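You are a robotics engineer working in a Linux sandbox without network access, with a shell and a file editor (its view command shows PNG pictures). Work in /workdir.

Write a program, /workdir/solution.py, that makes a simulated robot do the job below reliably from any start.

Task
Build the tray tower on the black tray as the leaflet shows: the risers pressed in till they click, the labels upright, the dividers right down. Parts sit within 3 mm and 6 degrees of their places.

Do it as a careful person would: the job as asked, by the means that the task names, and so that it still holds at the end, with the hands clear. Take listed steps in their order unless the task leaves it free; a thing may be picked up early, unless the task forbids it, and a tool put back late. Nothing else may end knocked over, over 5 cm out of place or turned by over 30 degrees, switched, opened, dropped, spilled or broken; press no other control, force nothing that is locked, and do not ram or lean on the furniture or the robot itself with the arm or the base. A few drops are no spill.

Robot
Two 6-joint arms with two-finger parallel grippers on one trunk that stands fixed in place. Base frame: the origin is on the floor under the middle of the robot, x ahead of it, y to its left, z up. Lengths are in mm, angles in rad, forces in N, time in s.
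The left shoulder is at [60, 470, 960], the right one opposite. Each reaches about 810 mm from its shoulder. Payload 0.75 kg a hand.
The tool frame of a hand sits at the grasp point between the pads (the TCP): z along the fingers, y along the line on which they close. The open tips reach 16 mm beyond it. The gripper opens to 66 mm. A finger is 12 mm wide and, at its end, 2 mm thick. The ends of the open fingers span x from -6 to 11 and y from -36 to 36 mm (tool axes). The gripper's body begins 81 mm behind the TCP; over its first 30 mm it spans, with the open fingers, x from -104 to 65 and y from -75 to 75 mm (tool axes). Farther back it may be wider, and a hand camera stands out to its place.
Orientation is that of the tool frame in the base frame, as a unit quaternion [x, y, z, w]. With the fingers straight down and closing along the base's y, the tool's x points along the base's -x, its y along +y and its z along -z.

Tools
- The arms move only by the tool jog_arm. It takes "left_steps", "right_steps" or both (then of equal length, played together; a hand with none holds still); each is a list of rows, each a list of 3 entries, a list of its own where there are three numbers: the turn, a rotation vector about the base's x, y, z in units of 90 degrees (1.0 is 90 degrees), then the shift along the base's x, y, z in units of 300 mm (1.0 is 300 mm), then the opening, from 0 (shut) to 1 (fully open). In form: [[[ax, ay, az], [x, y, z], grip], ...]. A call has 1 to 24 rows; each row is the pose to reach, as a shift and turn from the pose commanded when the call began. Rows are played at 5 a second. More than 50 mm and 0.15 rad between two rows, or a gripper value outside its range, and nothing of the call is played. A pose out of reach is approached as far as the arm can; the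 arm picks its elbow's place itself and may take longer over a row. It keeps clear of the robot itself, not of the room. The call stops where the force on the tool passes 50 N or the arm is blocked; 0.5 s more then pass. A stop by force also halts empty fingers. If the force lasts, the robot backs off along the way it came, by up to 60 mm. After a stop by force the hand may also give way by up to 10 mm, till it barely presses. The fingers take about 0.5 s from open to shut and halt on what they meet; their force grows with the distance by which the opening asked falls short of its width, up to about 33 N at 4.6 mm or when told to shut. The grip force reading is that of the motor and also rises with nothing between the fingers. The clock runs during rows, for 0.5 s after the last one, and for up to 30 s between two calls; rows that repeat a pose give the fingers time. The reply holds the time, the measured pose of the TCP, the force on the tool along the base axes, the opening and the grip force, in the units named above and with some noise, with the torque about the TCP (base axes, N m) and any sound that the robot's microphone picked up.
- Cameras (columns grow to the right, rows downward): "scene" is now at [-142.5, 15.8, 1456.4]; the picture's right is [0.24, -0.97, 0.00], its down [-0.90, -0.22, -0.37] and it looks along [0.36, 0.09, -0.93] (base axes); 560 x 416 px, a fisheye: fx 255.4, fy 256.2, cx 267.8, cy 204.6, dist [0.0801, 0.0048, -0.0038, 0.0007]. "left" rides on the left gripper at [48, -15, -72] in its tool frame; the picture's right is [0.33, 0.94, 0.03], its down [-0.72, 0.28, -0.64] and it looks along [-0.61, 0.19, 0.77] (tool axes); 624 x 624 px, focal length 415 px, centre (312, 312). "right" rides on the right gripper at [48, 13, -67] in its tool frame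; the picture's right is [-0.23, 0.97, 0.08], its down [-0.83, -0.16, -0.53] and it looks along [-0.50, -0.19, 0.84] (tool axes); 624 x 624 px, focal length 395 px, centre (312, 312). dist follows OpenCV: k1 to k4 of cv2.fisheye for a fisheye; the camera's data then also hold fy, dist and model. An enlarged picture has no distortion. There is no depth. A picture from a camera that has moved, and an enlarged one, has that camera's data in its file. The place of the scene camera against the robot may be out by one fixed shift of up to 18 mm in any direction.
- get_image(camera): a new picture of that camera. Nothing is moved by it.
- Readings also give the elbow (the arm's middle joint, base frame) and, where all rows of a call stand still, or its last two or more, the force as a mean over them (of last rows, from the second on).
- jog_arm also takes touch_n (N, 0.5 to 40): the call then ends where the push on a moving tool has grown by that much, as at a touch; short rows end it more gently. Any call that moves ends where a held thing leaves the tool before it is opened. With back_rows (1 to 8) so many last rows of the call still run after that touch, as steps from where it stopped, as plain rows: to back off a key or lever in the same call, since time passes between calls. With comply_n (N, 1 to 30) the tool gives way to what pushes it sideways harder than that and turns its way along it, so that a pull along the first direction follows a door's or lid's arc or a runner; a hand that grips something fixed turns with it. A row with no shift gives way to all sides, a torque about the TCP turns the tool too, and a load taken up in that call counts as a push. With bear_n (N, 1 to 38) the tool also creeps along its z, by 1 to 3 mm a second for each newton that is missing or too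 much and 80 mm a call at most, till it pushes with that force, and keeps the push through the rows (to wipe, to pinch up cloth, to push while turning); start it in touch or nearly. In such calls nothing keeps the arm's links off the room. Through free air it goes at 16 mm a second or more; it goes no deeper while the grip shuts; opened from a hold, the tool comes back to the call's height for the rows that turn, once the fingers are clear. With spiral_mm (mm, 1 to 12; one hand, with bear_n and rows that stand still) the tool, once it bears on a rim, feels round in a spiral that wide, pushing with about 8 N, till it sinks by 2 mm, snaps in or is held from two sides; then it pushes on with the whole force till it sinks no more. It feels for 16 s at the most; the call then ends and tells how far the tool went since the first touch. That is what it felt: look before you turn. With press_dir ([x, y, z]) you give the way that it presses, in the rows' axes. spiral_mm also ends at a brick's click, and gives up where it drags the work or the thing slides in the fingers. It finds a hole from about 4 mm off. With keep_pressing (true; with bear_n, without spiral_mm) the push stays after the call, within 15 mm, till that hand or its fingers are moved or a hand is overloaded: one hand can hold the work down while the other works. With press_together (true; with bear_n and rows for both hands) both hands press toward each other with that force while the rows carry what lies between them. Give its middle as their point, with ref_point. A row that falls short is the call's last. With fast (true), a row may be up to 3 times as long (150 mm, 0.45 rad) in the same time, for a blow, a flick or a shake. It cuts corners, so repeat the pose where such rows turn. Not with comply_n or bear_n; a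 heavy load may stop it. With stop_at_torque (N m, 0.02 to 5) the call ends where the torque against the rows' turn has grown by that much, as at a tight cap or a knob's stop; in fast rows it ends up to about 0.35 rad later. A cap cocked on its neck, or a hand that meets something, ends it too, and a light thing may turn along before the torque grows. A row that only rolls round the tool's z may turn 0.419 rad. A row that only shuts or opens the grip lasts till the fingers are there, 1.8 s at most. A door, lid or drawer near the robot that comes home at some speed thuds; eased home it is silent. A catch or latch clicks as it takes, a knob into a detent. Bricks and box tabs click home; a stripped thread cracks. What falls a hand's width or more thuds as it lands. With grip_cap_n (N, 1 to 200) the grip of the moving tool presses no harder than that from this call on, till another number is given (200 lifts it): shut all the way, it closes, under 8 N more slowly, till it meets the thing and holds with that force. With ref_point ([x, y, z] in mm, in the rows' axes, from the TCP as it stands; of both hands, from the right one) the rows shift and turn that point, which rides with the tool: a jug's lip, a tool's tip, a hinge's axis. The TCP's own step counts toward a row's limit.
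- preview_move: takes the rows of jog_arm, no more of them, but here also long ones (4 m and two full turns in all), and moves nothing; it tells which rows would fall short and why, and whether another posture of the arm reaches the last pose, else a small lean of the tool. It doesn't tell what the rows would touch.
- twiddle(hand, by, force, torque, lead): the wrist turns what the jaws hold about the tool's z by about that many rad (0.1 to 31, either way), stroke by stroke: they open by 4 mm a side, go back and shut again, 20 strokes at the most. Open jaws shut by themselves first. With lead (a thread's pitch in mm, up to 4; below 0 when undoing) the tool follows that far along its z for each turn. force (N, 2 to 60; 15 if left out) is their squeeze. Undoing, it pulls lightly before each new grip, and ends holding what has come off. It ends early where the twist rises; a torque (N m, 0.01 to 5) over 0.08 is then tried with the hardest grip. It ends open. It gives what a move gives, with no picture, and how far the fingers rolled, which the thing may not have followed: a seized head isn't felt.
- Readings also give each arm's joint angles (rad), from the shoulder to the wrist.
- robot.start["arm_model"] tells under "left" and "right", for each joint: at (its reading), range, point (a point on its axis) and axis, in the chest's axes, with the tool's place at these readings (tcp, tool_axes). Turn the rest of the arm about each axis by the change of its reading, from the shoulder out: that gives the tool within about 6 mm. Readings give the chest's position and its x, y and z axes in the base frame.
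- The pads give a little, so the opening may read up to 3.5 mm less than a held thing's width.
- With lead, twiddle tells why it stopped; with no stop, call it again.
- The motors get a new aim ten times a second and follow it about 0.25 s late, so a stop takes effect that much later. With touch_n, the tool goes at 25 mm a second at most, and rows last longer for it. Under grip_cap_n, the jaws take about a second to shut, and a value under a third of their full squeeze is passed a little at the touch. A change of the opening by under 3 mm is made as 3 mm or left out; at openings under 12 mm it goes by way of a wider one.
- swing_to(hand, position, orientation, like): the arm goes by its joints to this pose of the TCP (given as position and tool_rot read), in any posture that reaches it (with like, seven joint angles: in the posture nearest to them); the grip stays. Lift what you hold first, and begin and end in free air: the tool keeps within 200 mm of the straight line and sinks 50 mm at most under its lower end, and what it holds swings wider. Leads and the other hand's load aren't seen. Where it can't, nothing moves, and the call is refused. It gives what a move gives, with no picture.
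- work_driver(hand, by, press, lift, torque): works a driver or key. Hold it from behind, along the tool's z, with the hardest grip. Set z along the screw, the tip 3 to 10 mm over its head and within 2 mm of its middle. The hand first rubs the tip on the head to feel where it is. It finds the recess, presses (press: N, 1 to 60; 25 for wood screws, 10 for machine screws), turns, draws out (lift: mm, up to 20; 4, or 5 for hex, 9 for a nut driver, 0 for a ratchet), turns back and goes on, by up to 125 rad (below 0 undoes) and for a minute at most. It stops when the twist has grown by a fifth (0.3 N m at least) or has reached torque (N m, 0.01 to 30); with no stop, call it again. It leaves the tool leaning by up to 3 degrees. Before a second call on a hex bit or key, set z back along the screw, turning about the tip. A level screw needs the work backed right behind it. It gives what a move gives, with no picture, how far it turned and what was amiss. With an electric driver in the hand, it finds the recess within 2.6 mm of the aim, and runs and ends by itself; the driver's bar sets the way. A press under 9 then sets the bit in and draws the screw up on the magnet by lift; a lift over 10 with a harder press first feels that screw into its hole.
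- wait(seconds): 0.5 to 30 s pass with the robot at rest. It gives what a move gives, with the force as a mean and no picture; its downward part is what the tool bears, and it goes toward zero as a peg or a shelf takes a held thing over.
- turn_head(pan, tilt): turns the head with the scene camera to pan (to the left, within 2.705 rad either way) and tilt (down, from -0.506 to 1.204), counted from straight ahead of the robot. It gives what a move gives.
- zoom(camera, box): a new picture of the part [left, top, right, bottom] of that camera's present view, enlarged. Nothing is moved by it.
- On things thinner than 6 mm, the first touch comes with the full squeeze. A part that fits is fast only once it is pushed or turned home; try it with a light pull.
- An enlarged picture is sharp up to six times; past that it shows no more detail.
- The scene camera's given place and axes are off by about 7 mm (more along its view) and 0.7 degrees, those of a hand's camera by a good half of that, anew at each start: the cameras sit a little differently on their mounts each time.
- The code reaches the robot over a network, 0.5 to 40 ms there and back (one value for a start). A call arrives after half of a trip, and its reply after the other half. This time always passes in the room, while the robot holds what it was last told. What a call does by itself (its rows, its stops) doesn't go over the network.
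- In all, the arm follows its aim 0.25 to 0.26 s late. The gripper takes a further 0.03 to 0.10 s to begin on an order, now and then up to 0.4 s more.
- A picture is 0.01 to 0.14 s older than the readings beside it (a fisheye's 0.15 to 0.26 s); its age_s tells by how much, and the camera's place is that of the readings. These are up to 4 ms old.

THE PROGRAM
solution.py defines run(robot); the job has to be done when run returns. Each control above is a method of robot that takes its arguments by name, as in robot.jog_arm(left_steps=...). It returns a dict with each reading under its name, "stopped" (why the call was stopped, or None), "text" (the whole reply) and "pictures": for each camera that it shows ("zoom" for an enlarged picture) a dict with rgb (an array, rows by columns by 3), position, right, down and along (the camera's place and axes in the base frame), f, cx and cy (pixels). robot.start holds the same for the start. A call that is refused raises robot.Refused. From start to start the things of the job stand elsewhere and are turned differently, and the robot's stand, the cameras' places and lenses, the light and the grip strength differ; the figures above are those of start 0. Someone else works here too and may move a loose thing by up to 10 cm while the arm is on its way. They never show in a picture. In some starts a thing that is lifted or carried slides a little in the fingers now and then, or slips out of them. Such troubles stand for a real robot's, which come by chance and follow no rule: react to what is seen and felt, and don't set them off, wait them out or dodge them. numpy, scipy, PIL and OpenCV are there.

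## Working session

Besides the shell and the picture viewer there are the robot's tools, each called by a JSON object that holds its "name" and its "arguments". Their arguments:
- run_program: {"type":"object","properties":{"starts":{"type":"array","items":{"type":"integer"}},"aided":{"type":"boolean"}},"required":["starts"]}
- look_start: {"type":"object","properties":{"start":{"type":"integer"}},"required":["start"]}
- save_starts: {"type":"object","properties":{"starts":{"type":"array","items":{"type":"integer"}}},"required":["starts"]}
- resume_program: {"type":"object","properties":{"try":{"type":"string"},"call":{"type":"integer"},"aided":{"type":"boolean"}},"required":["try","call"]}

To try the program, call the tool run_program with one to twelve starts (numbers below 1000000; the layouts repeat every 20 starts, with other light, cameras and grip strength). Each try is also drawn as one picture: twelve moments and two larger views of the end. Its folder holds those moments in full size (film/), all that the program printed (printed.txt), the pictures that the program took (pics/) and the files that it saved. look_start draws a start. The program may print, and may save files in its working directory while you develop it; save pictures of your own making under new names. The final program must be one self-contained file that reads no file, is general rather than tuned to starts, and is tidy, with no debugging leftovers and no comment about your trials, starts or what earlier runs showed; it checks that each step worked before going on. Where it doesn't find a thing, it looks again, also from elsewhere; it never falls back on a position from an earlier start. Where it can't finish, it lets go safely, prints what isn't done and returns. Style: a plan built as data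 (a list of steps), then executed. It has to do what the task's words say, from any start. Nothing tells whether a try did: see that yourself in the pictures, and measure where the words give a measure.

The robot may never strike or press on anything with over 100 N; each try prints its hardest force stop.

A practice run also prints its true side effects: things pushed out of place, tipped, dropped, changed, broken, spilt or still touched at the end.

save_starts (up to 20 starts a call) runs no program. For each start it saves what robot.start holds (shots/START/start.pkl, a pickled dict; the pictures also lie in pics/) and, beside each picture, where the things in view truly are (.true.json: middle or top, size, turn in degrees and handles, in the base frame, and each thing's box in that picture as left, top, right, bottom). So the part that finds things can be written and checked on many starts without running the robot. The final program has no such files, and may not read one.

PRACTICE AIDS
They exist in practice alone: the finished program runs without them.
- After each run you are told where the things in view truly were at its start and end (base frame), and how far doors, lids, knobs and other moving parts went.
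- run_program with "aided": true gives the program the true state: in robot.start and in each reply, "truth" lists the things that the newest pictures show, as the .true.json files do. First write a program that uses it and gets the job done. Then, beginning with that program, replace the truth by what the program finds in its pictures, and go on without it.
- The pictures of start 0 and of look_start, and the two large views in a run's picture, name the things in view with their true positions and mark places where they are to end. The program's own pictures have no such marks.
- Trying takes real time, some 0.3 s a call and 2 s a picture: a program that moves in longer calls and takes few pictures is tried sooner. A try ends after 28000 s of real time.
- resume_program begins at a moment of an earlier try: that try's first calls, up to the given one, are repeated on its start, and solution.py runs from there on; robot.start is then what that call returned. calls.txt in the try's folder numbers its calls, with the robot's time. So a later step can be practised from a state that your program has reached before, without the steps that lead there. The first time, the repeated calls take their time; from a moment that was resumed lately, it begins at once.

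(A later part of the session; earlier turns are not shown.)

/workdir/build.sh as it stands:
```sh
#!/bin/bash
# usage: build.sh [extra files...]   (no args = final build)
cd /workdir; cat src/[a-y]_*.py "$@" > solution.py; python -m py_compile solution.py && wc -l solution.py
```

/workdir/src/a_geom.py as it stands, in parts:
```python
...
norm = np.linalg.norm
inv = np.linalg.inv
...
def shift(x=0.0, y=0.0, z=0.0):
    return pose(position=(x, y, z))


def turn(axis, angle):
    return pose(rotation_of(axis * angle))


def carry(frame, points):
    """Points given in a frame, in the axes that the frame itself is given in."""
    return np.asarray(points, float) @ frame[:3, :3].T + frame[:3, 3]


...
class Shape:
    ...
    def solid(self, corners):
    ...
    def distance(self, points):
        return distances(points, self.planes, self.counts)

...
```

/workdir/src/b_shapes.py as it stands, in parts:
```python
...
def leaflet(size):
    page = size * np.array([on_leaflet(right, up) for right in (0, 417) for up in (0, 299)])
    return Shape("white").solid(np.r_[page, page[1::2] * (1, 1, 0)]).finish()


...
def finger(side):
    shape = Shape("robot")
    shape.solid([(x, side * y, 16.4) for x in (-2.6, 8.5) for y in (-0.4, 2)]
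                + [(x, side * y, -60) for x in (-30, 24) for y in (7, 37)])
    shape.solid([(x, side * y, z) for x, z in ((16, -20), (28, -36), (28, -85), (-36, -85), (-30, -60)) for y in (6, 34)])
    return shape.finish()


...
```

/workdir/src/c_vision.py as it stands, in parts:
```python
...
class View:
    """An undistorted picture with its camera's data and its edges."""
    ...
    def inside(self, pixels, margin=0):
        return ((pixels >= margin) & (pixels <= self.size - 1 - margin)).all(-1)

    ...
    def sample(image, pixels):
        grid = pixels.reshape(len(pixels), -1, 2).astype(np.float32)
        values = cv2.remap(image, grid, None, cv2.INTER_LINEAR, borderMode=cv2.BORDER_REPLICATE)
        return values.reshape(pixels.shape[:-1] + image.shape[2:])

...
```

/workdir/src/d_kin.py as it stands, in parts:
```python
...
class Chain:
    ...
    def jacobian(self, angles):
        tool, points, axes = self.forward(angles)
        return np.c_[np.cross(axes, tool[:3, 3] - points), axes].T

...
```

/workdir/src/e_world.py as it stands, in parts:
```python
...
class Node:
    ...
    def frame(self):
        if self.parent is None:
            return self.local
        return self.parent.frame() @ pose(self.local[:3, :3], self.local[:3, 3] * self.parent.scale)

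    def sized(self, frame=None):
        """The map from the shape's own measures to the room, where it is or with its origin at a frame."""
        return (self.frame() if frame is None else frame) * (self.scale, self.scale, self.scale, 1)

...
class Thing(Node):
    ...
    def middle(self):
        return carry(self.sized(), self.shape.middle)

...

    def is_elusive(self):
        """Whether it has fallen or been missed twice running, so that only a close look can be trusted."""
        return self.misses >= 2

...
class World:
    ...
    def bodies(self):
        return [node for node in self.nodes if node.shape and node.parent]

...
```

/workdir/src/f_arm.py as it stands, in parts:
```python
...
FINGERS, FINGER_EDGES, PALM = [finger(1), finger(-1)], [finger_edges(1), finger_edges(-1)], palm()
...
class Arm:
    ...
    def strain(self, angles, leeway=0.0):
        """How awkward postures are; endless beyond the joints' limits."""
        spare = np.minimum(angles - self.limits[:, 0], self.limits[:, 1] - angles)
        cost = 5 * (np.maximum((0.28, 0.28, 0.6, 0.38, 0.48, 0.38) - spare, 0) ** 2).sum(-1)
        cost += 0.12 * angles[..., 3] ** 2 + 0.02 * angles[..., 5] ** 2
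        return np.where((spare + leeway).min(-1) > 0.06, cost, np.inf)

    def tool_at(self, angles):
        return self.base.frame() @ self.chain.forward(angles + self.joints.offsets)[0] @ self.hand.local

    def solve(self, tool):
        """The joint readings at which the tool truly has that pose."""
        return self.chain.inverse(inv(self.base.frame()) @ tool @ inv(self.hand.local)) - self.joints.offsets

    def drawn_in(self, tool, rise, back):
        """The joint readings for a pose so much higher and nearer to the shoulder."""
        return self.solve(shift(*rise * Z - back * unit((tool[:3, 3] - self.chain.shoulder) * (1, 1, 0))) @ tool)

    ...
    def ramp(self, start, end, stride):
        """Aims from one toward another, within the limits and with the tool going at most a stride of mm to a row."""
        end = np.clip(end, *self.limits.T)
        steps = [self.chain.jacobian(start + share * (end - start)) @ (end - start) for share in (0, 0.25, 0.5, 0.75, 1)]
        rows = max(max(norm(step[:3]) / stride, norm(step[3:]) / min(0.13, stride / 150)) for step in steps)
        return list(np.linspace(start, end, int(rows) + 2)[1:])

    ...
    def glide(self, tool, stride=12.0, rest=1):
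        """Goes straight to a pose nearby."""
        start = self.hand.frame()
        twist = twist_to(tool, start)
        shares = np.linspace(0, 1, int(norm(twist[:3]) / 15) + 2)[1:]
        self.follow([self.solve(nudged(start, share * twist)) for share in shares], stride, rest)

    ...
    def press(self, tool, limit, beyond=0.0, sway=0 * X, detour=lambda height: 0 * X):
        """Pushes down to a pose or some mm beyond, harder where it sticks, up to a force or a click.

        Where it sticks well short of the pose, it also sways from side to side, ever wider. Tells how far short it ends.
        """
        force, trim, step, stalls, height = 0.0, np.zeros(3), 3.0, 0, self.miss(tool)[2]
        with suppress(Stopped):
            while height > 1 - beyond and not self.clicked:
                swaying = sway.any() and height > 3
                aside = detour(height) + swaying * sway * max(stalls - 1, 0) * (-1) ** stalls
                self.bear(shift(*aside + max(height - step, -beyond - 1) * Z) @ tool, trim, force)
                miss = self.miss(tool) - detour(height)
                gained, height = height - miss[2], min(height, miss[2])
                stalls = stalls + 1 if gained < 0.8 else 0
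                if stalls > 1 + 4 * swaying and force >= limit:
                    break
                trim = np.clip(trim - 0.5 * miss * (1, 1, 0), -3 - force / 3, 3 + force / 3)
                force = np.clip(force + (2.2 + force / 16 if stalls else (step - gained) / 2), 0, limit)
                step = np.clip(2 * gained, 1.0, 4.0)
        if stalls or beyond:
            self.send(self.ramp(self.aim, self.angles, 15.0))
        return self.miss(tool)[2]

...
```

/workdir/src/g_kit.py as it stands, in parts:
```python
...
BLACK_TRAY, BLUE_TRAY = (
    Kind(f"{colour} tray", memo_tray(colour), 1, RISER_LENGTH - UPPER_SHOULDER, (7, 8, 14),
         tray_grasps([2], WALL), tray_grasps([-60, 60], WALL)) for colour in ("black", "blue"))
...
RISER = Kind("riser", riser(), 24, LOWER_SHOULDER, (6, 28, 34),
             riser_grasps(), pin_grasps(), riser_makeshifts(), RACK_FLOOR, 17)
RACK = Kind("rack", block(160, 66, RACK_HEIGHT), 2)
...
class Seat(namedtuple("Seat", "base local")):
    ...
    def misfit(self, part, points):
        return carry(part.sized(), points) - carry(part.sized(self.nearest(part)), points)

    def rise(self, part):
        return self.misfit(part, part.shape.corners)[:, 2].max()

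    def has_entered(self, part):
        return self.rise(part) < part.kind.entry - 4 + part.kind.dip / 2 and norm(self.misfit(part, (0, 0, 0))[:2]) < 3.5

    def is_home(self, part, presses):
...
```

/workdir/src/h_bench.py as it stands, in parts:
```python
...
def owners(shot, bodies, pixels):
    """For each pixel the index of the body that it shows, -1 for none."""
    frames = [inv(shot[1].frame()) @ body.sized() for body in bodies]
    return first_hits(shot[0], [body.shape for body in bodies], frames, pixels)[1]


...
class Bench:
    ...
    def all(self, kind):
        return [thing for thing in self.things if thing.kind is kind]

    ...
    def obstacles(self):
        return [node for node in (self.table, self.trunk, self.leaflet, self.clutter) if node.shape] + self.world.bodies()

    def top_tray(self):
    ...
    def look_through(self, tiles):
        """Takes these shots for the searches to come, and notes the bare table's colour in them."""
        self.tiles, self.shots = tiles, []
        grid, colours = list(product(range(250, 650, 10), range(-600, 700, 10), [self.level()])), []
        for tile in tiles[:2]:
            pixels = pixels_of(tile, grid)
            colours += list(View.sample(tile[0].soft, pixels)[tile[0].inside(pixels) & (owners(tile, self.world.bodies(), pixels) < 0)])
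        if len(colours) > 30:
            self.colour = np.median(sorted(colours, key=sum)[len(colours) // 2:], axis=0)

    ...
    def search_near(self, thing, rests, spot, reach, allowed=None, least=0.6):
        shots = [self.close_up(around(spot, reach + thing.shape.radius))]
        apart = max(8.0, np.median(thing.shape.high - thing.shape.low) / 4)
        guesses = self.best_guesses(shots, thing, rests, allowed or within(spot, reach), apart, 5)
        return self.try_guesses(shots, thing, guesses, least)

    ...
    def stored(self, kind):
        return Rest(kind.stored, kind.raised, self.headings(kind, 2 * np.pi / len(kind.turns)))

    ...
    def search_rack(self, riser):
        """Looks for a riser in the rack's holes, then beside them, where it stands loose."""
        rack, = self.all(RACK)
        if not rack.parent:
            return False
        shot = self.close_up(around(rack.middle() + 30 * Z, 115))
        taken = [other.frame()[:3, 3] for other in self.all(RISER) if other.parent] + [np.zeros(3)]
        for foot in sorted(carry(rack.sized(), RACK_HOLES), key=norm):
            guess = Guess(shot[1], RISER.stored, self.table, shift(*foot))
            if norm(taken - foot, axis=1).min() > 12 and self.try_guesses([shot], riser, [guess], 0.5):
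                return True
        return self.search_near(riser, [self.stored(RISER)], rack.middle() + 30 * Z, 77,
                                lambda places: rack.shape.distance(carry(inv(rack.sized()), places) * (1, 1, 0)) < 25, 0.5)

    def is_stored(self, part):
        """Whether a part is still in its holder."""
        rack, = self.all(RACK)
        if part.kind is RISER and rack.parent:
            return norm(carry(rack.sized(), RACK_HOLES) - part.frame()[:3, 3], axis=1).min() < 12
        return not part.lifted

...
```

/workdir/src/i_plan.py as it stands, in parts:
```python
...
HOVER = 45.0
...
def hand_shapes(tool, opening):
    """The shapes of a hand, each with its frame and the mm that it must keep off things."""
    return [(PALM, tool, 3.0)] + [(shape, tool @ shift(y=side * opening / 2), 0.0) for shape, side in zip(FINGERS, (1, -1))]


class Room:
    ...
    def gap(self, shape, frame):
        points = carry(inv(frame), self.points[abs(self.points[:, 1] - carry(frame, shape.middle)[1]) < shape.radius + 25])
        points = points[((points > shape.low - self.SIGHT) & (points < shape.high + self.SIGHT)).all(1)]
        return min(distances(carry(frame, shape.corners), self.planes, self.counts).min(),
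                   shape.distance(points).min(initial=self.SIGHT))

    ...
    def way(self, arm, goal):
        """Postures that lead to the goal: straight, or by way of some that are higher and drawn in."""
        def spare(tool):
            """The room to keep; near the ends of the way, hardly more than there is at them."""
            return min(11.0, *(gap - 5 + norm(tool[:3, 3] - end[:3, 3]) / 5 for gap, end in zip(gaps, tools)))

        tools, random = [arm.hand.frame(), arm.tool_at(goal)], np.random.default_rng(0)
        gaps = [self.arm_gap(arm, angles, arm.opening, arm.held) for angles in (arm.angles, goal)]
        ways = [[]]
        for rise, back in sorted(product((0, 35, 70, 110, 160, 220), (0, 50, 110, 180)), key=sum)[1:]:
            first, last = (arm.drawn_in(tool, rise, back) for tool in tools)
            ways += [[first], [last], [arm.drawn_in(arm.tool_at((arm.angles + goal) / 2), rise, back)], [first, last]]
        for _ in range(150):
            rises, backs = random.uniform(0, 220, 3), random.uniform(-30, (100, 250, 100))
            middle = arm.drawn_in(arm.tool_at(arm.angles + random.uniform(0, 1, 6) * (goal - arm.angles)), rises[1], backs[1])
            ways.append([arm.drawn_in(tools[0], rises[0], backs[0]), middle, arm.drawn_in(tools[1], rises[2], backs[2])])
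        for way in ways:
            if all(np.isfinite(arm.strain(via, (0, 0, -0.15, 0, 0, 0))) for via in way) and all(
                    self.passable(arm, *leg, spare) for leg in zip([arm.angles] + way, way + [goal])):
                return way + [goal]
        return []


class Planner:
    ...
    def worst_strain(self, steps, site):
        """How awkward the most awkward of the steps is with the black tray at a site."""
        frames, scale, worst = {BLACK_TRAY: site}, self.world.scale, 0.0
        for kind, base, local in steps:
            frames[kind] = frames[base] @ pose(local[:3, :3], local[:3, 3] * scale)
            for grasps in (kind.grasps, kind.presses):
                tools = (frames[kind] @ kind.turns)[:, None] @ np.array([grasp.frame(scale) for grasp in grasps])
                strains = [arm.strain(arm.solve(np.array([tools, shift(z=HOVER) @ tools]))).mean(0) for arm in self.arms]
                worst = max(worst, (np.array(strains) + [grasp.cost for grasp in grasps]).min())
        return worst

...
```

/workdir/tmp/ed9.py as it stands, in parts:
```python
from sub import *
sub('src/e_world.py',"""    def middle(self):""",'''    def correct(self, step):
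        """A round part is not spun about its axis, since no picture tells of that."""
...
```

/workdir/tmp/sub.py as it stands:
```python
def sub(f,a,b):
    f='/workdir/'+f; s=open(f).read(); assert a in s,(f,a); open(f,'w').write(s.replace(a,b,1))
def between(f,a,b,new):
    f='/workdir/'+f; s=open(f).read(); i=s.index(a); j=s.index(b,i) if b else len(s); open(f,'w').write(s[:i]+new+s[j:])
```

```bash
cd /workdir; cat src/j_work.py src/k_job.py
```

```text
# ---------------------------------------------------------------------------
# Picking, passing, putting and pressing, with a look before and after each
# ---------------------------------------------------------------------------

class Worker:
    GAZE = np.array([-0.42, 0.0, 0.9])      # from the tool toward the middle of its camera's view

    def __init__(self, robot):
        self.world = World()
        self.arms = [Arm(robot, self.world, name) for name in ("left", "right")]
        self.arms[0].other, self.arms[1].other = self.arms[::-1]
        self.bench = Bench(robot, self.world)
        self.planner = Planner(self.bench, self.arms)
        self.vantages = [Node(self.world, None, pose()) for _ in range(2)]
        self.headings = cycle([(0.9, -0.9, 0.0, 1.9, -1.9), (0.0, 1.9, -1.9, 2.8), (-1.9, -0.2, 1.0, -2.8)])

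    def travel(self, arm, tool):
        """Takes an arm to a pose by a free way. If it is hemmed in, it will rise a little before its next move."""
        arm.withdraw()
        room = self.planner.room(arm.base)
        way = room.way(arm, arm.solve(tool))
        if not way:
            if room.arm_gap(arm, arm.angles, arm.opening, arm.held) < 5:
                arm.exit = shift(z=20) @ arm.hand.frame()
            raise Trouble(f"the {arm.name} arm finds no free way")
        arm.follow(way, 24.0 if arm.held else 38.0, rest=2)

    def park(self, arm):
        """Takes an arm out of the way: beside the trunk or, with a part, over its own side of the table."""
        arm.withdraw()
        angles = arm.solve(pointing((200, arm.side * 720, 1090), arm.side * 0.9, 0.3))
        if arm.held:
            room, tool = self.planner.room(arm.base), arm.hand.frame()
            choices = [arm.drawn_in(tool, *mm) * (0, 1, 1, 1, 1, 1) for mm in product((0, 50, 100, 150), (0, 60, 120))]
            angles = next((angles for angles in choices if np.isfinite(arm.strain(angles))
                           and room.arm_gap(arm, angles, 0, arm.held) > 12), arm.angles)
        if norm(arm.angles - angles) > 0.2:
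            self.travel(arm, arm.tool_at(angles))

    def call(self, arm, tool):
        """Brings one arm in, with the other out of its way."""
        self.park(arm.other)
        self.travel(arm, tool)

    def gaze(self, arm, spot, distance, heading=0.0, tilt=0.0):
        """Turns an arm's camera on a spot, from as steeply above as it reaches. Tells whether it does."""
        bearing, room = np.arctan2(*(spot - arm.chain.shoulder)[1::-1]), self.planner.still_room()
        with suppress(Trouble):
            for lean in sorted(np.arange(-0.4, 1.0, 0.1), key=abs):
                tool = (shift(*spot) @ turn(Z, bearing) @ turn(Y, -lean) @ pointing((0, 0, 0), heading, tilt)
                        @ shift(*-distance * self.GAZE))
                angles, eye = arm.solve(tool), (tool @ arm.camera.local)[:3, 3]
                if arm.strain(angles) < 1.5 and room.arm_gap(arm, angles, FULL_OPENING) > 11 and room.shows(spot, eye):
                    self.call(arm, tool)
                    return True
        return False

    def calibrate(self, arm):
        """Learns the errors of an arm's readings from pictures of its fingers, a tray near it and the middle one."""
        trays = [thing for thing in self.bench.things if thing.kind in TRAYS and thing.parent]
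        if not trays:
            raise Trouble("no tray is to be seen")
        near, middle = (min(trays, key=lambda tray: abs(tray.middle()[1] - y)) for y in (arm.chain.shoulder[1], 0))
        for tray, distance, heading, tilt in ((near, 200, 0.0, 0.0), (near, 130, 1.3, -0.3), (near, 150, -1.3, -0.2),
                                              (middle, 260, -0.5, 0.0), (middle, 150, 0.7, 0.0)):
            reached = self.gaze(arm, tray.middle(), distance, heading, tilt)
            for opening in (25, FULL_OPENING) if heading == 0 else ():
                arm.grip(opening)
                arm.find_fingers()
            if reached:
                observe(self.world, [arm.shoot()], [tray], 4000)

    def see(self, arms, things):
        shots = [arm.shoot() for arm in arms] + [self.bench.head.shoot(things[0].corners())]
        for thing in things:
            thing.unsettle()
        missed = observe(self.world, shots, things)
        for thing in missed:
            if not (thing.in_hand() or thing.fitted or thing.parent in missed or thing is self.bench.tower):
                thing.lose(1)
        if missed:
            raise Trouble(f"the {missed[-1].name} is not where it was thought to be")

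    def examine(self, spot, headings):
        """Two pictures of a spot from different sides, or fewer where no free hand gets there."""
        arms, shots = sorted(self.arms, key=lambda arm: norm(arm.chain.shoulder - spot)), []
        for arm, heading in product(arms, headings):
            if len(shots) < 2 and not arm.held and self.gaze(arm, spot, 210, heading):
                if arm.opening < FULL_OPENING:
                    arm.grip(FULL_OPENING)
                (view, camera), vantage = arm.shoot(), self.vantages[len(shots)]
                vantage.attach(arm.base, all_round(0.7, 0.15), camera.frame())
                shots.append((view, vantage))
        return shots

    def hunt(self, kinds):
        """Looks for missing things with the hands' cameras: at the likely spots first, then all over the table."""
        bench, spots, headings = self.bench, [], next(self.headings)
        wanted = [thing for thing in bench.missing() if thing.kind in kinds]
        for thing in wanted:
            spots += [other.middle() for other in [thing] + bench.all(RACK) * (thing.kind is RISER) if other.frame()[2, 3]]
            spots += bench.leads(thing, bench.falls(thing.kind), 2)
        grid = product((320, 490, 660), range(-510, 600, 170), [0])
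        for spot in spots + sorted(grid, key=lambda spot: norm((spots or [0 * Z])[0] - spot)):
            wanted = [thing for thing in wanted if not thing.parent]
            shots = self.examine(bench.under(spot), headings) if wanted else []
            if len(shots) == 2:
                bench.look_through(shots)
                for thing in wanted:
                    bench.find_anyhow(thing, spot)

    def close_in(self, part, hold, tool, away):
        """Brings the open fingers round a part from where away(mm) is, and shuts them."""
        arm, grasp = hold
        arm.exit = arm.hand.frame()
        self.see([arm], [part])
        arm.glide(away(HOVER / 3))
        self.see([arm], [part])
        arm.glide(tool())
        arm.settle(tool(), [PINCH], 0.9)
        arm.grasp = grasp
        arm.grip(0)
        if not arm.feels_part():
            part.misses += 1
            raise Trouble(f"the fingers have missed the {part.name}")

    def reach_down(self, part, hold, spin):
        def tool():
            return part.frame() @ spin @ hold.grasp.frame(part.scale)

        hold.arm.withdraw()
        hold.arm.opening = hold.grasp.opening
        self.call(hold.arm, shift(z=HOVER) @ tool())
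        self.close_in(part, hold, tool, lambda mm: shift(z=mm) @ tool())

    def pick(self, part, hold, spin):
        part.unsettle(5)
        part.fumbled = part.lies()
        self.reach_down(part, hold, spin)
        part.fumbled = False
        hold.arm.take(part)
        hold.arm.exit = shift(z=HOVER) @ hold.arm.hand.frame()
        hold.arm.withdraw()
        self.see([hold.arm], [part])

    def hand_over(self, part, giver, taker, meeting):
        spin = self.planner.match(part, giver.grasp, taker.grasp)[0]

        def tool():
            return part.frame() @ spin @ taker.grasp.frame(part.scale)

        self.call(giver.arm, meeting)
        taker.arm.opening = taker.grasp.opening
        self.travel(taker.arm, tool() @ shift(z=-stand_off(part)))
        self.close_in(part, taker, tool, lambda mm: tool() @ shift(z=-mm))
        giver.arm.held, giver.arm.exit = None, giver.arm.hand.frame() @ shift(z=-stand_off(part))
        taker.arm.take(part)
        giver.arm.withdraw()
        self.see([taker.arm], [part])

    def put(self, arm, seat, spin):
        """Lowers the held part into its seat, lifting it and aiming anew while it lands on the rim or jams.

        A plate goes in with one corner first, which is then moved up to the end of the slot.
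        """
        part, kind = arm.held, arm.held.kind

        def tool(height, slant=0):
            return seat.frame() @ spin @ shift(z=height) @ turn(Y, slant * kind.dip / part.shape.high[0]) @ inv(part.local)

        def detour(height):
            return (seat.frame() @ spin)[:3, 0] * slant * kind.dip * (0.8 if height < 8.5 else -0.5)

        def feet():
            return carry(part.sized(part.local), part.shape.corners[part.shape.corners[:, 2] == 0])

        self.call(arm, tool(HOVER))
        arm.exit, arm.clicked = arm.hand.frame(), False
        self.see([arm], seat.with_base(part))
        slant = min((-1, 1), key=lambda slant: arm.strain(arm.solve(tool(kind.entry, slant))))
        for _ in range(5):
            arm.glide(shift(*detour(HOVER)) @ tool(kind.entry + kind.dip + 5, slant))
            self.see([arm], seat.with_base(part))
            arm.settle(shift(*detour(HOVER)) @ tool(kind.entry + kind.dip + 4, slant), feet(), 0.9)
            arm.press(tool(kind.entry - 7 - 0.8 * kind.dip, slant), kind.forces[0],
                      sway=seat.frame()[:3, 1] * kind.dip / 3, detour=detour)
            part.unsettle(2)
            self.see([arm], seat.with_base(part))
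            if seat.has_entered(part):
                short = arm.press(tool(0), kind.forces[1], 4.0, seat.frame()[:3, 0] * kind.dip / 3)
                if short < 7 or kind is RISER:
                    return self.let_go(arm, part, seat, short)
                part.unsettle(4)
                self.see([arm], seat.with_base(part))
            arm.glide(shift(z=max(8, kind.entry - seat.misfit(part, part.shape.corners)[:, 2].min())) @ arm.hand.frame())
        raise Trouble(f"the {part.name} does not go into its seat")

    def let_go(self, arm, part, seat, short):
        """Leaves a part in its seat, where the hand has stopped some mm short, and looks how far it has got."""
        part.attach(seat.base, all_round(1, 1))
        part.clicked, arm.held, arm.exit = arm.clicked, None, shift(z=HOVER) @ arm.hand.frame()
        arm.withdraw()
        if part.clicked or short < 2 and part.kind is not RISER:
            part.attach(seat.base, all_round(0.7, 0.7 / part.shape.radius / DEG), seat.nearest(part))
        else:
            part.attach(seat.base, doubt(0.7, 0.7, 2, 3, 3, 0.5), shift(z=max(short, 2.5)) @ seat.nearest(part))
        self.see([arm], seat.with_base(part))

    def press_home(self, part, seat):
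        hold, stance = self.planner.pressing(part, seat)
        self.reach_down(part, hold, stance.frame)
        hold.arm.clicked = False
        tool = seat.nearest(part) @ stance.frame @ hold.grasp.frame(part.scale)
        short = hold.arm.press(tool, part.kind.forces[2], 4.0, seat.frame()[:3, 0] * part.kind.dip / 3)
        self.let_go(hold.arm, part, seat, short)

    def drag(self, part):
        """Slides a part that no grasp reaches into the open, under the fingertips. It then has to be found anew."""
        plan, part.fumbled = self.planner.dragging(part) if part.kind.makeshifts else None, False
        if plan:
            arm, tool, way = plan
            touch, arm.opening = inv(part.frame()) @ tool, DRAG_OPENING
            self.call(arm, shift(z=HOVER) @ tool)
            self.see([arm], [part])
            tool = pose(tool[:3, :3], (part.frame() @ touch)[:3, 3])
            arm.exit = shift(z=HOVER) @ tool
            arm.glide(shift(z=5) @ tool)
            for step in [0 * Z, *way]:
                arm.exit = shift(*step + HOVER * Z) @ tool
                arm.bear(tool, step, 7.0)
            part.attach(self.bench.table, frame=shift(*way[-1]) @ part.frame())
        part.lose(2)

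    def lay_down(self, arm):
        """Sets the held part down on the nearest free spot of the table, as it is held or with the fingers down."""
        part, room, present = arm.held, self.planner.still_room(), arm.hand.frame()
        spots = sorted(product(range(250, 700, 40), range(-700, 701, 40)), key=lambda spot: norm(spot - present[:2, 3]))
        attitudes = [pose(present[:3, :3])] + [pointing((0, 0, 0), heading, 0) for heading in (0, 1.5, -1.5)]
        for attitude, spot in product(attitudes, spots):
            height = self.bench.level() - carry(part.sized(attitude @ part.local), part.shape.corners)[:, 2].min()
            angles = arm.solve(shift(*spot, height + 14) @ attitude)
            if arm.strain(angles) < 1.5 and room.arm_gap(arm, angles, arm.grasp.opening, part) > 8:
                self.call(arm, shift(*spot, height + HOVER) @ attitude)
                arm.exit = arm.hand.frame()
                arm.glide(shift(*spot, height + 2) @ attitude, 8.0)
                arm.held = None
                part.attach(self.bench.table)
                return arm.withdraw()
        raise Trouble(f"there is no room to lay the {part.name} down")


# ---------------------------------------------------------------------------
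# The plan, and working through it
# ---------------------------------------------------------------------------

Step = namedtuple("Step", "kind base local")


def tower_plan(labels):
    """The leaflet's steps: a kind of part, the tray that takes it, and its place in that tray's axes."""
    across, steps = turn(Z, np.pi / 2), []
    for tray, label, next_tray in zip((BLACK_TRAY, BLUE_TRAY), labels, (BLUE_TRAY, PEN_TRAY)):
        steps.append(Step(label, tray, shift(-HALF_LENGTH - 2.5, 0, FLOOR) @ across))
        steps += [Step(RISER, tray, shift(x, y, RISER_SEAT)) for x, y in SOCKETS]
        steps.append(Step(next_tray, tray, shift(z=STOREY)))
    steps.append(Step(LONG_DIVIDER, PEN_TRAY, shift(z=FLOOR)))
    return steps + [Step(SHORT_DIVIDER, PEN_TRAY, shift(x, 0, FLOOR) @ across) for x in NOTCHES]


class Builder(Worker):
    def __init__(self, robot):
        super().__init__(robot)
        self.done = {}

    def prepare(self):
        """Finds the kit, reads the leaflet and gives the steps."""
        bench = self.bench
        for arm in self.arms:
            with suppress(Trouble):
                arm.follow([arm.drawn_in(arm.hand.frame(), 70, 50)], 25.0, rest=0)
        for pan, tilt in Head.POSES:
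            bench.head.face(pan, tilt)
            with suppress(Trouble):
                self.look_around()
            if bench.labels and bench.tower.parent:
                break
        for arm in self.arms[::-1]:
            self.calibrate(arm)
        bench.read_leaflet()
        bench.find_clutter()
        self.hunt(KIT)
        if not bench.labels or not bench.tower.parent:
            raise Trouble(f"the {'black tray' if bench.labels else 'leaflet'} is not to be seen")
        steps = tower_plan(bench.labels)
        site = self.planner.site(steps)
        return steps if site is None else [Step(BLACK_TRAY, None, inv(bench.table.frame()) @ site)] + steps

    def choose(self, kind, seat):
        """Of the loose parts of a kind the one that is on its way, else one out of its holder, else the easiest."""
        parts = [part for part in self.bench.all(kind) if part.parent and not part.fitted]
        parts = [part for part in parts if part.parent is not self.bench.table] or parts
        if not parts:
            raise Trouble(f"no {kind.name} is to be seen")
        if len(parts) == 1:
            return parts[0]
        return min(parts, key=lambda part: self.planner.route(part, seat.frame())[0] + 10 * self.bench.is_stored(part))

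    def advance(self, part, seat):
        """Takes a part over the next leg of its way to a seat."""
        legs = self.planner.route(part, seat.frame())[1]
        if not legs or part.fumbled:
            if not part.in_hand() and part is not self.bench.tower:
                self.drag(part)
            raise Trouble(f"no grasp takes the {part.name} to its place")
        (first, start), (second, stance) = legs[:2]
        if first.arm.held is not part:
            self.pick(part, first, start.frame)
        elif second is not first:
            self.hand_over(part, first, second, stance.frame)
        else:
            self.put(first.arm, seat, stance.frame)

    def look_around(self):
        for arm in sorted(self.arms, key=lambda arm: bool(arm.held)):
            self.park(arm)
        self.bench.survey()

    def recover(self, kind, seat):
        """Finds everything anew; a missing part may also have fallen into its seat."""
        self.look_around()
        for part in self.bench.all(kind):
            if part.lifted and not part.parent:
                self.bench.find_at(part, seat.base, shift(z=3) @ seat.frame())
        self.hunt([kind])

    def fit(self, kind, seat):
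        """Works till a part is seen to sit in its seat, and a riser is heard to click. One that jams is set in anew."""
        presses = 0
        for _ in range(10):
            part = self.choose(kind, seat)
            if part.parent is not seat.base or not seat.has_entered(part) or presses and seat.rise(part) > 9:
                presses = 0
                self.advance(part, seat)
            elif seat.is_home(part, presses):
                seat.keep(part)
                return part
            else:
                presses += 1
                self.press_home(part, seat)
        raise Trouble(f"the {kind.name} does not go right down")

    def do(self, step):
        seat = Seat(self.bench.all(step.base)[0] if step.base else self.bench.table, step.local)
        for troubles in range(10):
            try:
                if troubles:
                    self.recover(step.kind, seat)
                self.done[self.fit(step.kind, seat)] = step
                return
            except Trouble as trouble:
                print(f"Looking again, as {trouble}.")
        raise Trouble(f"the {step.kind.name} could not be fitted")

    def inspect(self):
        """The steps whose label or divider a last look, with the hands clear, does not show in its place."""
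        self.look_around()
        strays = [part for part in self.done if part.kind.dip
                  and observe(self.world, [self.bench.head.shoot(part.corners())], [part])]
        for part in strays:
            part.fitted = False
            part.lose(2)
        return [self.done[part] for part in strays]

    def finish(self):
        for arm in sorted(self.arms, key=lambda arm: bool(arm.held)):
            with suppress(Trouble):
                arm.withdraw()
                if arm.held:
                    self.lay_down(arm)
                self.park(arm)


def run(robot):
    builder = Builder(robot)
    try:
        for plan in (builder.prepare, builder.inspect):
            for step in plan():
                builder.do(step)
    except Trouble as trouble:
        print(f"Giving up, as {trouble}.")
    builder.finish()
    undone = [part.name for part in builder.bench.things if part.kind.grasps and part.kind is not BLACK_TRAY and not part.fitted]
    print(f"Not fitted: {', '.join(undone)}." if undone else "The tower is built.")
```

```bash
cd /workdir; cat src/z_dev.py; cat tmp/smoke.py; cat tmp/t13.py; cat tmp/sub.py
```

```text
# ======================= DEV =======================
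import pickle, time, os, traceback
np.set_printoptions(precision=2,suppress=True,linewidth=220)
LOG=open('log.txt','w')
def log(*a): print(*a,file=LOG,flush=True)
class Spy:
    def __init__(s,r): s.r=r; s.start=r.start; s.Refused=r.Refused; s.truth=r.start.get('truth'); s.n=0; s.t=0
    def __getattr__(s,k):
        def f(**a):
            s.n+=1; o=getattr(s.r,k)(**a)
            if o.get('pictures') and o.get('truth'): s.truth=o['truth']
            s.t=o.get('time_s',s.t)
            if k not in('zoom','get_image'):
                extra=[l for l in o['text'].split('\n') if not l.startswith(('left_','right_','chest','head ','time','left joints','right joints','stops so far'))]
                if o['stopped'] or any('played' not in l or 'ound' in l for l in extra): log('   !',s.n,s.t,k,o['stopped'],extra)
            return o
        return f
def overlay(s,k=1.5,gam=0.7,text=''):
    im=np.uint8(255*(s.view.rgb[:,:,::-1]/255.)**gam); k=k*624/im.shape[0]
    im=cv2.resize(im,None,fx=k,fy=k,interpolation=cv2.INTER_CUBIC)
    for p,f,o in zip(s.pixels,s.found,s.outline):
        cv2.circle(im,tuple(np.int32(((p+.5)*k-.5)*16)),14,((0,255,0) if o else (0,255,255)) if f else (0,0,255),-1,cv2.LINE_AA,4)
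    cv2.putText(im,text,(4,20),0,0.7,(255,0,255),2)
    return im
NL=[0]
def dump(world,shots,tag,things=()):
    NL[0]+=1; name=f'L{NL[0]:03d}_{tag}'; N=world.nodes
    st=[{k:(N.index(v) if isinstance(v,Node) else v) for k,v in vars(n).items() if k not in('world','shape','chain','kind') and not (isinstance(v,(list,tuple)) and any(isinstance(u,Node) for u in v))}|{'cls':type(n).__name__,'sid':SID(n.shape),'solids':[c for c,_ in n.shape.solids] if n.shape and n.shape.material=='' else None} for n in N]
    sh=[dict(png=cv2.imencode('.png',v.rgb)[1],f=v.focal,centre=v.centre,stated=v.stated,cam=N.index(c)) for v,c in shots]
    pickle.dump(dict(scale=world.scale,cov=np.float32(world.covariance),nodes=st,shots=sh,things=[N.index(t) for t in things],truth=SPY[0].truth),open(name+'.pkl','wb'))
    return name
def SID(s): return None if s is None else (s.material,len(s.solids),tuple(s.low.round(0)),tuple(s.high.round(0)),len(s.edges))
SPY=[None]
_init=Look.__init__; LAST=[]
def _look(self,world,shots,things,*a,**k): _init(self,world,shots,things,*a,**k); LAST.append(self); del LAST[:-30]
Look.__init__=_look
_observe=observe
def observe(world,shots,things,*a,**k):
    name=dump(world,shots,things[0].name.replace(' ','_'),things); t=time.time(); LAST.clear()
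    ok=_observe(world,shots,things,*a,**k); l=[l for l in LAST if l.things is things][-1]
    txt=' '.join(f'{t.name[:3]}:{l.tally(t)[0]:.0f}/{l.tally(t)[1]:.2f}' for t in things)
    log('  ',name[:4],SPY[0].n,f'|x|={norm(LAST[0].fit.x):.1f}',txt,'WIDE'*(l is not LAST[1]),'FAILED' if ok else '',f'{time.time()-t:.1f}s')
    if l.fit.sights: cv2.imwrite(f'{name}.jpg',np.hstack([cv2.resize(overlay(s,1.25,text=name+' '+txt),(780,780)) for s in l.fit.sights]))
    return ok

MOV=[]
_send=Arm.send
def _s(self,aims,**k):
    q0,a0=self.angles.copy(),self.aim.copy(); _send(self,aims,**k)
    MOV.append(dict(n=SPY[0].n,h=self.name,q0=q0,a0=a0,a1=aims[-1],q1=self.angles.copy(),rows=len(aims),F=self.read('force'),M=self.read('moment'),qr=self.read('joint angles')[Chain.MOVING]*self.chain.signs))
Arm.send=_s

_find=Bench.find
def _f(s,t):
    t0=time.time(); ok=_find(s,t); log('    find',t.name,ok,t.middle().round(),f'lean {lean_of(t.frame())/DEG:.0f} {time.time()-t0:.1f}s'); return ok
Bench.find=_f
_ff=Bench.find_anyhow
def _f2(s,t,spot):
    t0=time.time(); name=dump(s.world,s.tiles,'hunt',[t]); _ff(s,t,spot); ok=t.parent is not None; log('    fallen',name[:4],t.name,ok,*([t.middle().round(),tru(t)] if ok else []),f'{time.time()-t0:.1f}s'); return ok
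Bench.find_anyhow=_f2
_ld=Bench.leads
def _l2(s,t,r,n):
    if n!=3: return _ld(s,t,r,n)
    t0=time.time(); name=dump(s.world,s.tiles,'leads',[t]); o=_ld(s,t,r,n); log('    leads',name[:4],t.name,*np.round(o),f'{time.time()-t0:.1f}s'); return o
Bench.leads=_l2
def tru(t):
    T=SPY[0].truth
    if not T or not isinstance(t,Thing): return ''
    key={'black tray':'tray','blue tray':'tray','pen tray':'pen'}.get(t.name,t.name.split()[-1]); c=[u for u in T if key in u['name']]
    if not c: return ''
    u=min(c,key=lambda u:norm(u['centre']-t.middle()))
    return f"[{t.name} true {np.array(u['centre'])} yaw {u['yaw']} tilt {u['tilt']} est-true {(t.middle()-u['centre']).round(1)} lean {lean_of(t.frame())/DEG:.1f}]"
def gs(h):
    R=h.grasp.rotation; return f"{h.arm.name[0]}{np.arctan2(R[0,2],-R[2,2])/DEG:.0f}{'f' if R[1,1]<0 else ''}@{h.grasp.point.round()}"
def desc(a):
    return a.name if isinstance(a,(Thing,Arm,Kind)) else gs(a) if isinstance(a,Hold) else a.kind.name+str(a.local[:3,3]) if isinstance(a,Step) else ''
def trace(cls,name,after=None):
    f=getattr(cls,name)
    def g(self,*a,**k):
        if not after: log('=' if name=='do' else '>',SPY[0].n,SPY[0].t,f'r{time.time()-T0:.0f}',name,*filter(None,map(desc,a)))
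        try: return f(self,*a,**k)
        finally:
            if after: after(self,*a)
    setattr(cls,name,g)
T0=time.time()
for n in('pick','hand_over','put','let_go','press_home','calibrate','hunt','lay_down','drag'): trace(Worker,n)
for n in('do','recover'): trace(Builder,n)
trace(Worker,'see',lambda s,arms,things:log('     ',tru(things[0])))
trace(Arm,'grip',lambda a,o:log('    grip',o,'w',a.read('grip_width'),a.read('gripper_force')))
trace(Arm,'bear',lambda a,T,st,F:log('    bear',SPY[0].n,f'{F:.0f}N','off',(carry(a.hand.frame(),PINCH)-carry(PT[0],PINCH)).round(1),'F',a.read('force'),'CLICK'*a.clicked))
PT=[pose()]; _press=Arm.press
def _p(s,T,*a,**k): PT[0]=T; return _press(s,T,*a,**k)
Arm.press=_p
trace(Seat,'has_entered',lambda s,p:log('    misfit',s.misfit(p,(0,0,0)).round(1),'rise',round(s.rise(p),1),'lean',round(lean_of(p.frame())/DEG,1)))
_dg=Planner.dragging
def _dg2(s,p):
    o=_dg(s,p); log('    dragplan',p.middle().round(),*([o[0].name,o[1][:3,2],o[2][-1].round()] if o else []))
    if o: PT[0]=o[1]
    return o
Planner.dragging=_dg2
_print=print
def print(*a,**k):
    _print(*a,**k)
    if not k:
        log('PRINT',SPY[0].n,*a)
        if SPY[0].truth: pickle.dump(SPY[0].truth,open(f'truth{SPY[0].n}.pkl','wb'))
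_run=run
def run(robot):
    SPY[0]=Spy(robot)
    try: _run(SPY[0])
    except Exception: log(traceback.format_exc()); _print(traceback.format_exc()[-90:])
    pickle.dump(MOV,open('moves.pkl','wb'))
    _print('calls',SPY[0].n,'real',round(time.time()-T0))
"""offline flow test of solution.py: ideal arms, no hand pictures"""
import sys,os,pickle,traceback; sys.path.insert(0,'/workdir/tmp')
from fake import Fake
os.makedirs('/tmp/smoke'+sys.argv[1],exist_ok=True); os.chdir('/tmp/smoke'+sys.argv[1])
src=open('/workdir/solution.py').read(); i=src.find('# ======================= DEV'); i=len(src) if i<0 else i
exec(compile(src[:i],'/workdir/solution.py','exec'))
observe=lambda *a,**k: []
Arm.find_fingers=lambda s: True
Arm.shoot=lambda s: B[0].bench.tiles[0]
exec(compile('\n'*src[:i].count('\n')+src[i:],'/workdir/solution.py','exec')); observe=lambda *a,**k: []
B=[]; _i=Builder.__init__
def init(s,r): B.append(s); _i(s,r)
Builder.__init__=init
_see=Worker.see
def see(s,arms,things):
    sh=s.bench.head.shoot; s.bench.head.shoot=lambda p: s.bench.tiles[0]
    try: _see(s,arms,things)
    finally: s.bench.head.shoot=sh
Worker.see=see
class Sim(Fake):
    def __init__(s,n):
        super().__init__(n); s.state={k:v for k,v in s.start.items() if k not in('pictures',)}; s.jogs=0
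        s.T={h:pose(Rotation.from_quat(s.start[h+'_tool_rot']).as_matrix(),s.start[h+'_position']) for h in('left','right')}; s.q={}
    def jog_arm(s,**k):
        s.jogs+=1; (key,rows),=[(a,b) for a,b in k.items() if a.endswith('steps')]; h=key[:-6]; arm=B[0].arms[h=='right']; last=np.zeros((2,3))
        for r in rows:
            d=np.array(r[:2])-last; last=np.array(r[:2]); assert norm(d[1])*300<50.01 and 0<=r[2]<=1
        s.T[h]=nudged(s.T[h],np.r_[last[1]*300,last[0]*np.pi/2]); c=arm.chain.inverse(s.T[h]); s.q[h]=np.clip(s.q.get(h,arm.angles),c-Arm.STICTION,c+Arm.STICTION); T=arm.chain.forward(s.q[h])[0]
        f=sys._getframe(); text=''
        while f:
            if f.f_code.co_name=='press' and f.f_locals['limit']>20: text='heard: snap'
            f=f.f_back
        s.state=dict(s.state,stopped=None,text=text,**{h+'_position':T[:3,3],h+'_tool_rot':Rotation.from_matrix(T[:3,:3]).as_quat(),h+'_grip_width':rows[-1][2]*66 or arm.grasp.width*(not any(x.name=='_s2' and x.line.startswith('self.grip(0)') for x in traceback.extract_stack()) or bool(arm.held))})
        return s.state
_pp=Builder.prepare
def pp(s):
    o=_pp(s); b=s.bench
    for h,ks in zip(HOLDERS,([SHORT_DIVIDER,LONG_DIVIDER],LABELS)):
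        h,=b.all(h); P=[t for t in b.known() if t.kind in ks]
        print((h.middle()-np.mean([p.middle() for p in P],0))[:2].round().astype(int) if h.parent else '-',round(((yaw_of(h.frame())-yaw_of(P[0].frame()))/DEG+45)%90-45),file=sys.stderr)
    return o
Builder.prepare=pp
r=Sim(int(sys.argv[1])); run(r); print('jogs',r.jogs,file=sys.stderr)
import resource; print('peak MB',resource.getrusage(resource.RUSAGE_SELF).ru_maxrss//1024,file=sys.stderr)
from fake import *
def traits(shot,t,bodies,table):
    p=pixels_of(shot,t.corners()); lo,hi=np.maximum(p.min(0),0),np.minimum(p.max(0),shot[0].size-1)
    if (hi<=lo).any(): return
    px=np.random.default_rng(0).uniform(lo,hi,(600,2)); px=px[owners(shot,bodies,px)==bodies.index(t)]
    if len(px)<30: return
    r,g,b=np.log((View.sample(shot[0].soft,px)+4)/(table+4)).T
    return np.median([(r+g+b)/3,r-g,b-g],axis=1)
if __name__=='__main__':
  for n in map(int,sys.argv[1:]):
    r=Fake(n); w=World(); A=[Arm(r,w,s) for s in('left','right')]; b=Bench(r,w); b.head.face(0,.85)
    for a in A: a.base.local=shift(z=-3000)
    b.survey(); print(n,[t.name for t in b.things if not t.parent],flush=True)
    pickle.dump([(t.shape.material,traits(b.close_up(t.corners()),t,w.bodies(),b.colour)) for t in b.things if t.parent],open(f'/tmp/col{n}.pkl','wb'))
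def sub(f,a,b):
    f='/workdir/'+f; s=open(f).read(); assert a in s,(f,a); open(f,'w').write(s.replace(a,b,1))
def between(f,a,b,new):
    f='/workdir/'+f; s=open(f).read(); i=s.index(a); j=s.index(b,i) if b else len(s); open(f,'w').write(s[:i]+new+s[j:])
```

```bash
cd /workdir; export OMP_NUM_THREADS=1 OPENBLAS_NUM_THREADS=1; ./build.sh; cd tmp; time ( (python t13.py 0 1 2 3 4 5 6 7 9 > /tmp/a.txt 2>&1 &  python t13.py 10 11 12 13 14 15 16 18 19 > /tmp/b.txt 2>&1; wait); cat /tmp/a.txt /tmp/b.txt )
```

```text
2327 solution.py
0 []
1 []
2 []
3 []
4 []
5 ['divider holder']
6 []
7 []
9 []
10 []
11 ['riser', 'divider holder']
12 ['riser']
13 []
14 []
15 []
16 ['divider holder']
18 []
19 []
real	2m21.574s
user	4m36.029s
sys	0m0.615s
```

```bash
cd /workdir; awk 'length>120{print FILENAME": "FNR": "length}' src/[a-y]_*.py; python -m pyflakes solution.py 2>&1 | head; python -m pycodestyle --version 2>&1 | head -1; grep -n "" src/a_geom.py | sed -n 1,5p
```

```text
src/b_shapes.py: 109: 122
src/f_arm.py: 117: 121
src/f_arm.py: 159: 121
src/g_kit.py: 135: 121
src/h_bench.py: 69: 122
src/h_bench.py: 89: 136
src/h_bench.py: 240: 123
src/i_plan.py: 32: 124
src/i_plan.py: 45: 123
src/i_plan.py: 99: 126
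src/i_plan.py: 100: 121
src/i_plan.py: 133: 121
src/j_work.py: 103: 123
src/j_work.py: 171: 123
src/j_work.py: 197: 121
src/k_job.py: 143: 129
python3.13: No module named pyflakes
python3.13: No module named pycodestyle
1:from collections import namedtuple
2:from contextlib import suppress
3:from copy import copy
4:from itertools import cycle, permutations, product
5:
```

```bash
cd /workdir/tmp; cat > ed10.py <<'EOF'
from sub import *
sub('src/a_geom.py','from collections import namedtuple','''"""Builds the tray tower on the black tray.

The scene camera finds the kit and reads the order of the labels off the leaflet. One estimate of all poses and of
the arms' errors is kept up by fitting the parts' shapes to the edges in each new picture. The plan is a list of
steps (tower_plan). For each, a part is picked, passed to the other hand if need be, put into its seat and pressed,
till it is seen or heard to be home. After any trouble the table is looked over anew.
"""

from collections import namedtuple''')
sub('src/b_shapes.py','''    shape.solid([(x, side * y, z) for x, z in ((16, -20), (28, -36), (28, -85), (-36, -85), (-30, -60)) for y in (6, 34)])
''','''    knuckle = (16, -20), (28, -36), (28, -85), (-36, -85), (-30, -60)
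    shape.solid([(x, side * y, z) for x, z in knuckle for y in (6, 34)])
''')
sub('src/f_arm.py','''        steps = [self.chain.jacobian(start + share * (end - start)) @ (end - start) for share in (0, 0.25, 0.5, 0.75, 1)]
''','''        steps = [self.chain.jacobian(angles) @ (end - start) for angles in np.linspace(start, end, 5)]
''')
sub('src/f_arm.py','''        Where it sticks well short of the pose, it also sways from side to side, ever wider. Tells how far short it ends.
''','''        Where it sticks well short of the pose, it also sways to and fro, ever wider. Tells how far short it ends.
''')
sub('src/g_kit.py','''        return self.rise(part) < part.kind.entry - 4 + part.kind.dip / 2 and norm(self.misfit(part, (0, 0, 0))[:2]) < 3.5
''','''        aside = norm(self.misfit(part, (0, 0, 0))[:2])
        return self.rise(part) < part.kind.entry - 4 + part.kind.dip / 2 and aside < 3.5
''')
sub('src/h_bench.py','''        return [node for node in (self.table, self.trunk, self.leaflet, self.clutter) if node.shape] + self.world.bodies()
''','''        furniture = self.table, self.trunk, self.leaflet, self.clutter
        return [node for node in furniture if node.shape] + self.world.bodies()
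''')
sub('src/h_bench.py','''            colours += list(View.sample(tile[0].soft, pixels)[tile[0].inside(pixels) & (owners(tile, self.world.bodies(), pixels) < 0)])
''','''            bare = tile[0].inside(pixels) & (owners(tile, self.world.bodies(), pixels) < 0)
            colours += list(View.sample(tile[0].soft, pixels)[bare])
''')
sub('src/h_bench.py','''        """Looks for a riser in the rack's holes, then beside them, where it stands loose."""
        rack, = self.all(RACK)
''','''        """Looks for a riser in the rack's holes, then beside them, where it stands loose."""
        def by_rack(places):
            return rack.shape.distance(carry(inv(rack.sized()), places) * (1, 1, 0)) < 25

        rack, = self.all(RACK)
''')
between('src/h_bench.py','''        return self.search_near(riser, [self.stored(RISER)]''','''
    def is_stored''','''        return self.search_near(riser, [self.stored(RISER)], rack.middle() + 30 * Z, 77, by_rack, 0.5)
''')
sub('src/i_plan.py','''    return [(PALM, tool, 3.0)] + [(shape, tool @ shift(y=side * opening / 2), 0.0) for shape, side in zip(FINGERS, (1, -1))]
''','''    fingers = [(shape, tool @ shift(y=side * opening / 2), 0.0) for shape, side in zip(FINGERS, (1, -1))]
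    return [(PALM, tool, 3.0)] + fingers
''')
sub('src/i_plan.py','''        points = carry(inv(frame), self.points[abs(self.points[:, 1] - carry(frame, shape.middle)[1]) < shape.radius + 25])
''','''        abreast = abs(self.points[:, 1] - carry(frame, shape.middle)[1]) < shape.radius + 25
        points = carry(inv(frame), self.points[abreast])
''')
sub('src/i_plan.py','''            middle = arm.drawn_in(arm.tool_at(arm.angles + random.uniform(0, 1, 6) * (goal - arm.angles)), rises[1], backs[1])
            ways.append([arm.drawn_in(tools[0], rises[0], backs[0]), middle, arm.drawn_in(tools[1], rises[2], backs[2])])
''','''            middle = arm.tool_at(arm.angles + random.uniform(0, 1, 6) * (goal - arm.angles))
            ways.append([arm.drawn_in(*via) for via in zip((tools[0], middle, tools[1]), rises, backs)])
''')
sub('src/i_plan.py','''                strains = [arm.strain(arm.solve(np.array([tools, shift(z=HOVER) @ tools]))).mean(0) for arm in self.arms]
''','''                tools = np.array([tools, shift(z=HOVER) @ tools])
                strains = [arm.strain(arm.solve(tools)).mean(0) for arm in self.arms]
''')
sub('src/j_work.py','''            spots += [other.middle() for other in [thing] + bench.all(RACK) * (thing.kind is RISER) if other.frame()[2, 3]]
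''','''            landmarks = [thing] + bench.all(RACK) * (thing.kind is RISER)
            spots += [landmark.middle() for landmark in landmarks if landmark.was_seen()]
''')
sub('src/e_world.py','''    def is_elusive(self):''','''    def was_seen(self):
        return self.frame()[:3, 3].any()

    def is_elusive(self):''')
sub('src/j_work.py','''            return seat.frame() @ spin @ shift(z=height) @ turn(Y, slant * kind.dip / part.shape.high[0]) @ inv(part.local)
''','''            slanted = turn(Y, slant * kind.dip / part.shape.high[0])
            return seat.frame() @ spin @ shift(z=height) @ slanted @ inv(part.local)
''')
sub('src/j_work.py','''            arm.glide(shift(z=max(8, kind.entry - seat.misfit(part, part.shape.corners)[:, 2].min())) @ arm.hand.frame())
''','''            depth = kind.entry - seat.misfit(part, part.shape.corners)[:, 2].min()
            arm.glide(shift(z=max(8, depth)) @ arm.hand.frame())
''')
sub('src/k_job.py','''    undone = [part.name for part in builder.bench.things if part.kind.grasps and part.kind is not BLACK_TRAY and not part.fitted]
''','''    parts = [thing for thing in builder.bench.things if thing.kind.grasps and thing.kind is not BLACK_TRAY]
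    undone = [part.name for part in parts if not part.fitted]
''')
EOF
python ed10.py; cd ..; awk 'length>120{print FILENAME": "FNR": "length}' src/[a-y]_*.py; ./build.sh src/z_dev.py; export OMP_NUM_THREADS=1 OPENBLAS_NUM_THREADS=1; cd tmp; time (python smoke.py 0 2>&1 | tail -6 & python smoke.py 7 2>&1 | tail -6; wait); cd ..; cp -r src bak/src_023
```

```text
2465 solution.py
[-1  1] 0
[1 0] 0
jogs 414
peak MB 330
The tower is built.
calls 439 real 78
[0 0] 0
[1 0] 0
jogs 381
peak MB 323
The tower is built.
calls 407 real 82
real	1m22.973s
user	2m40.033s
sys	0m0.365s
```

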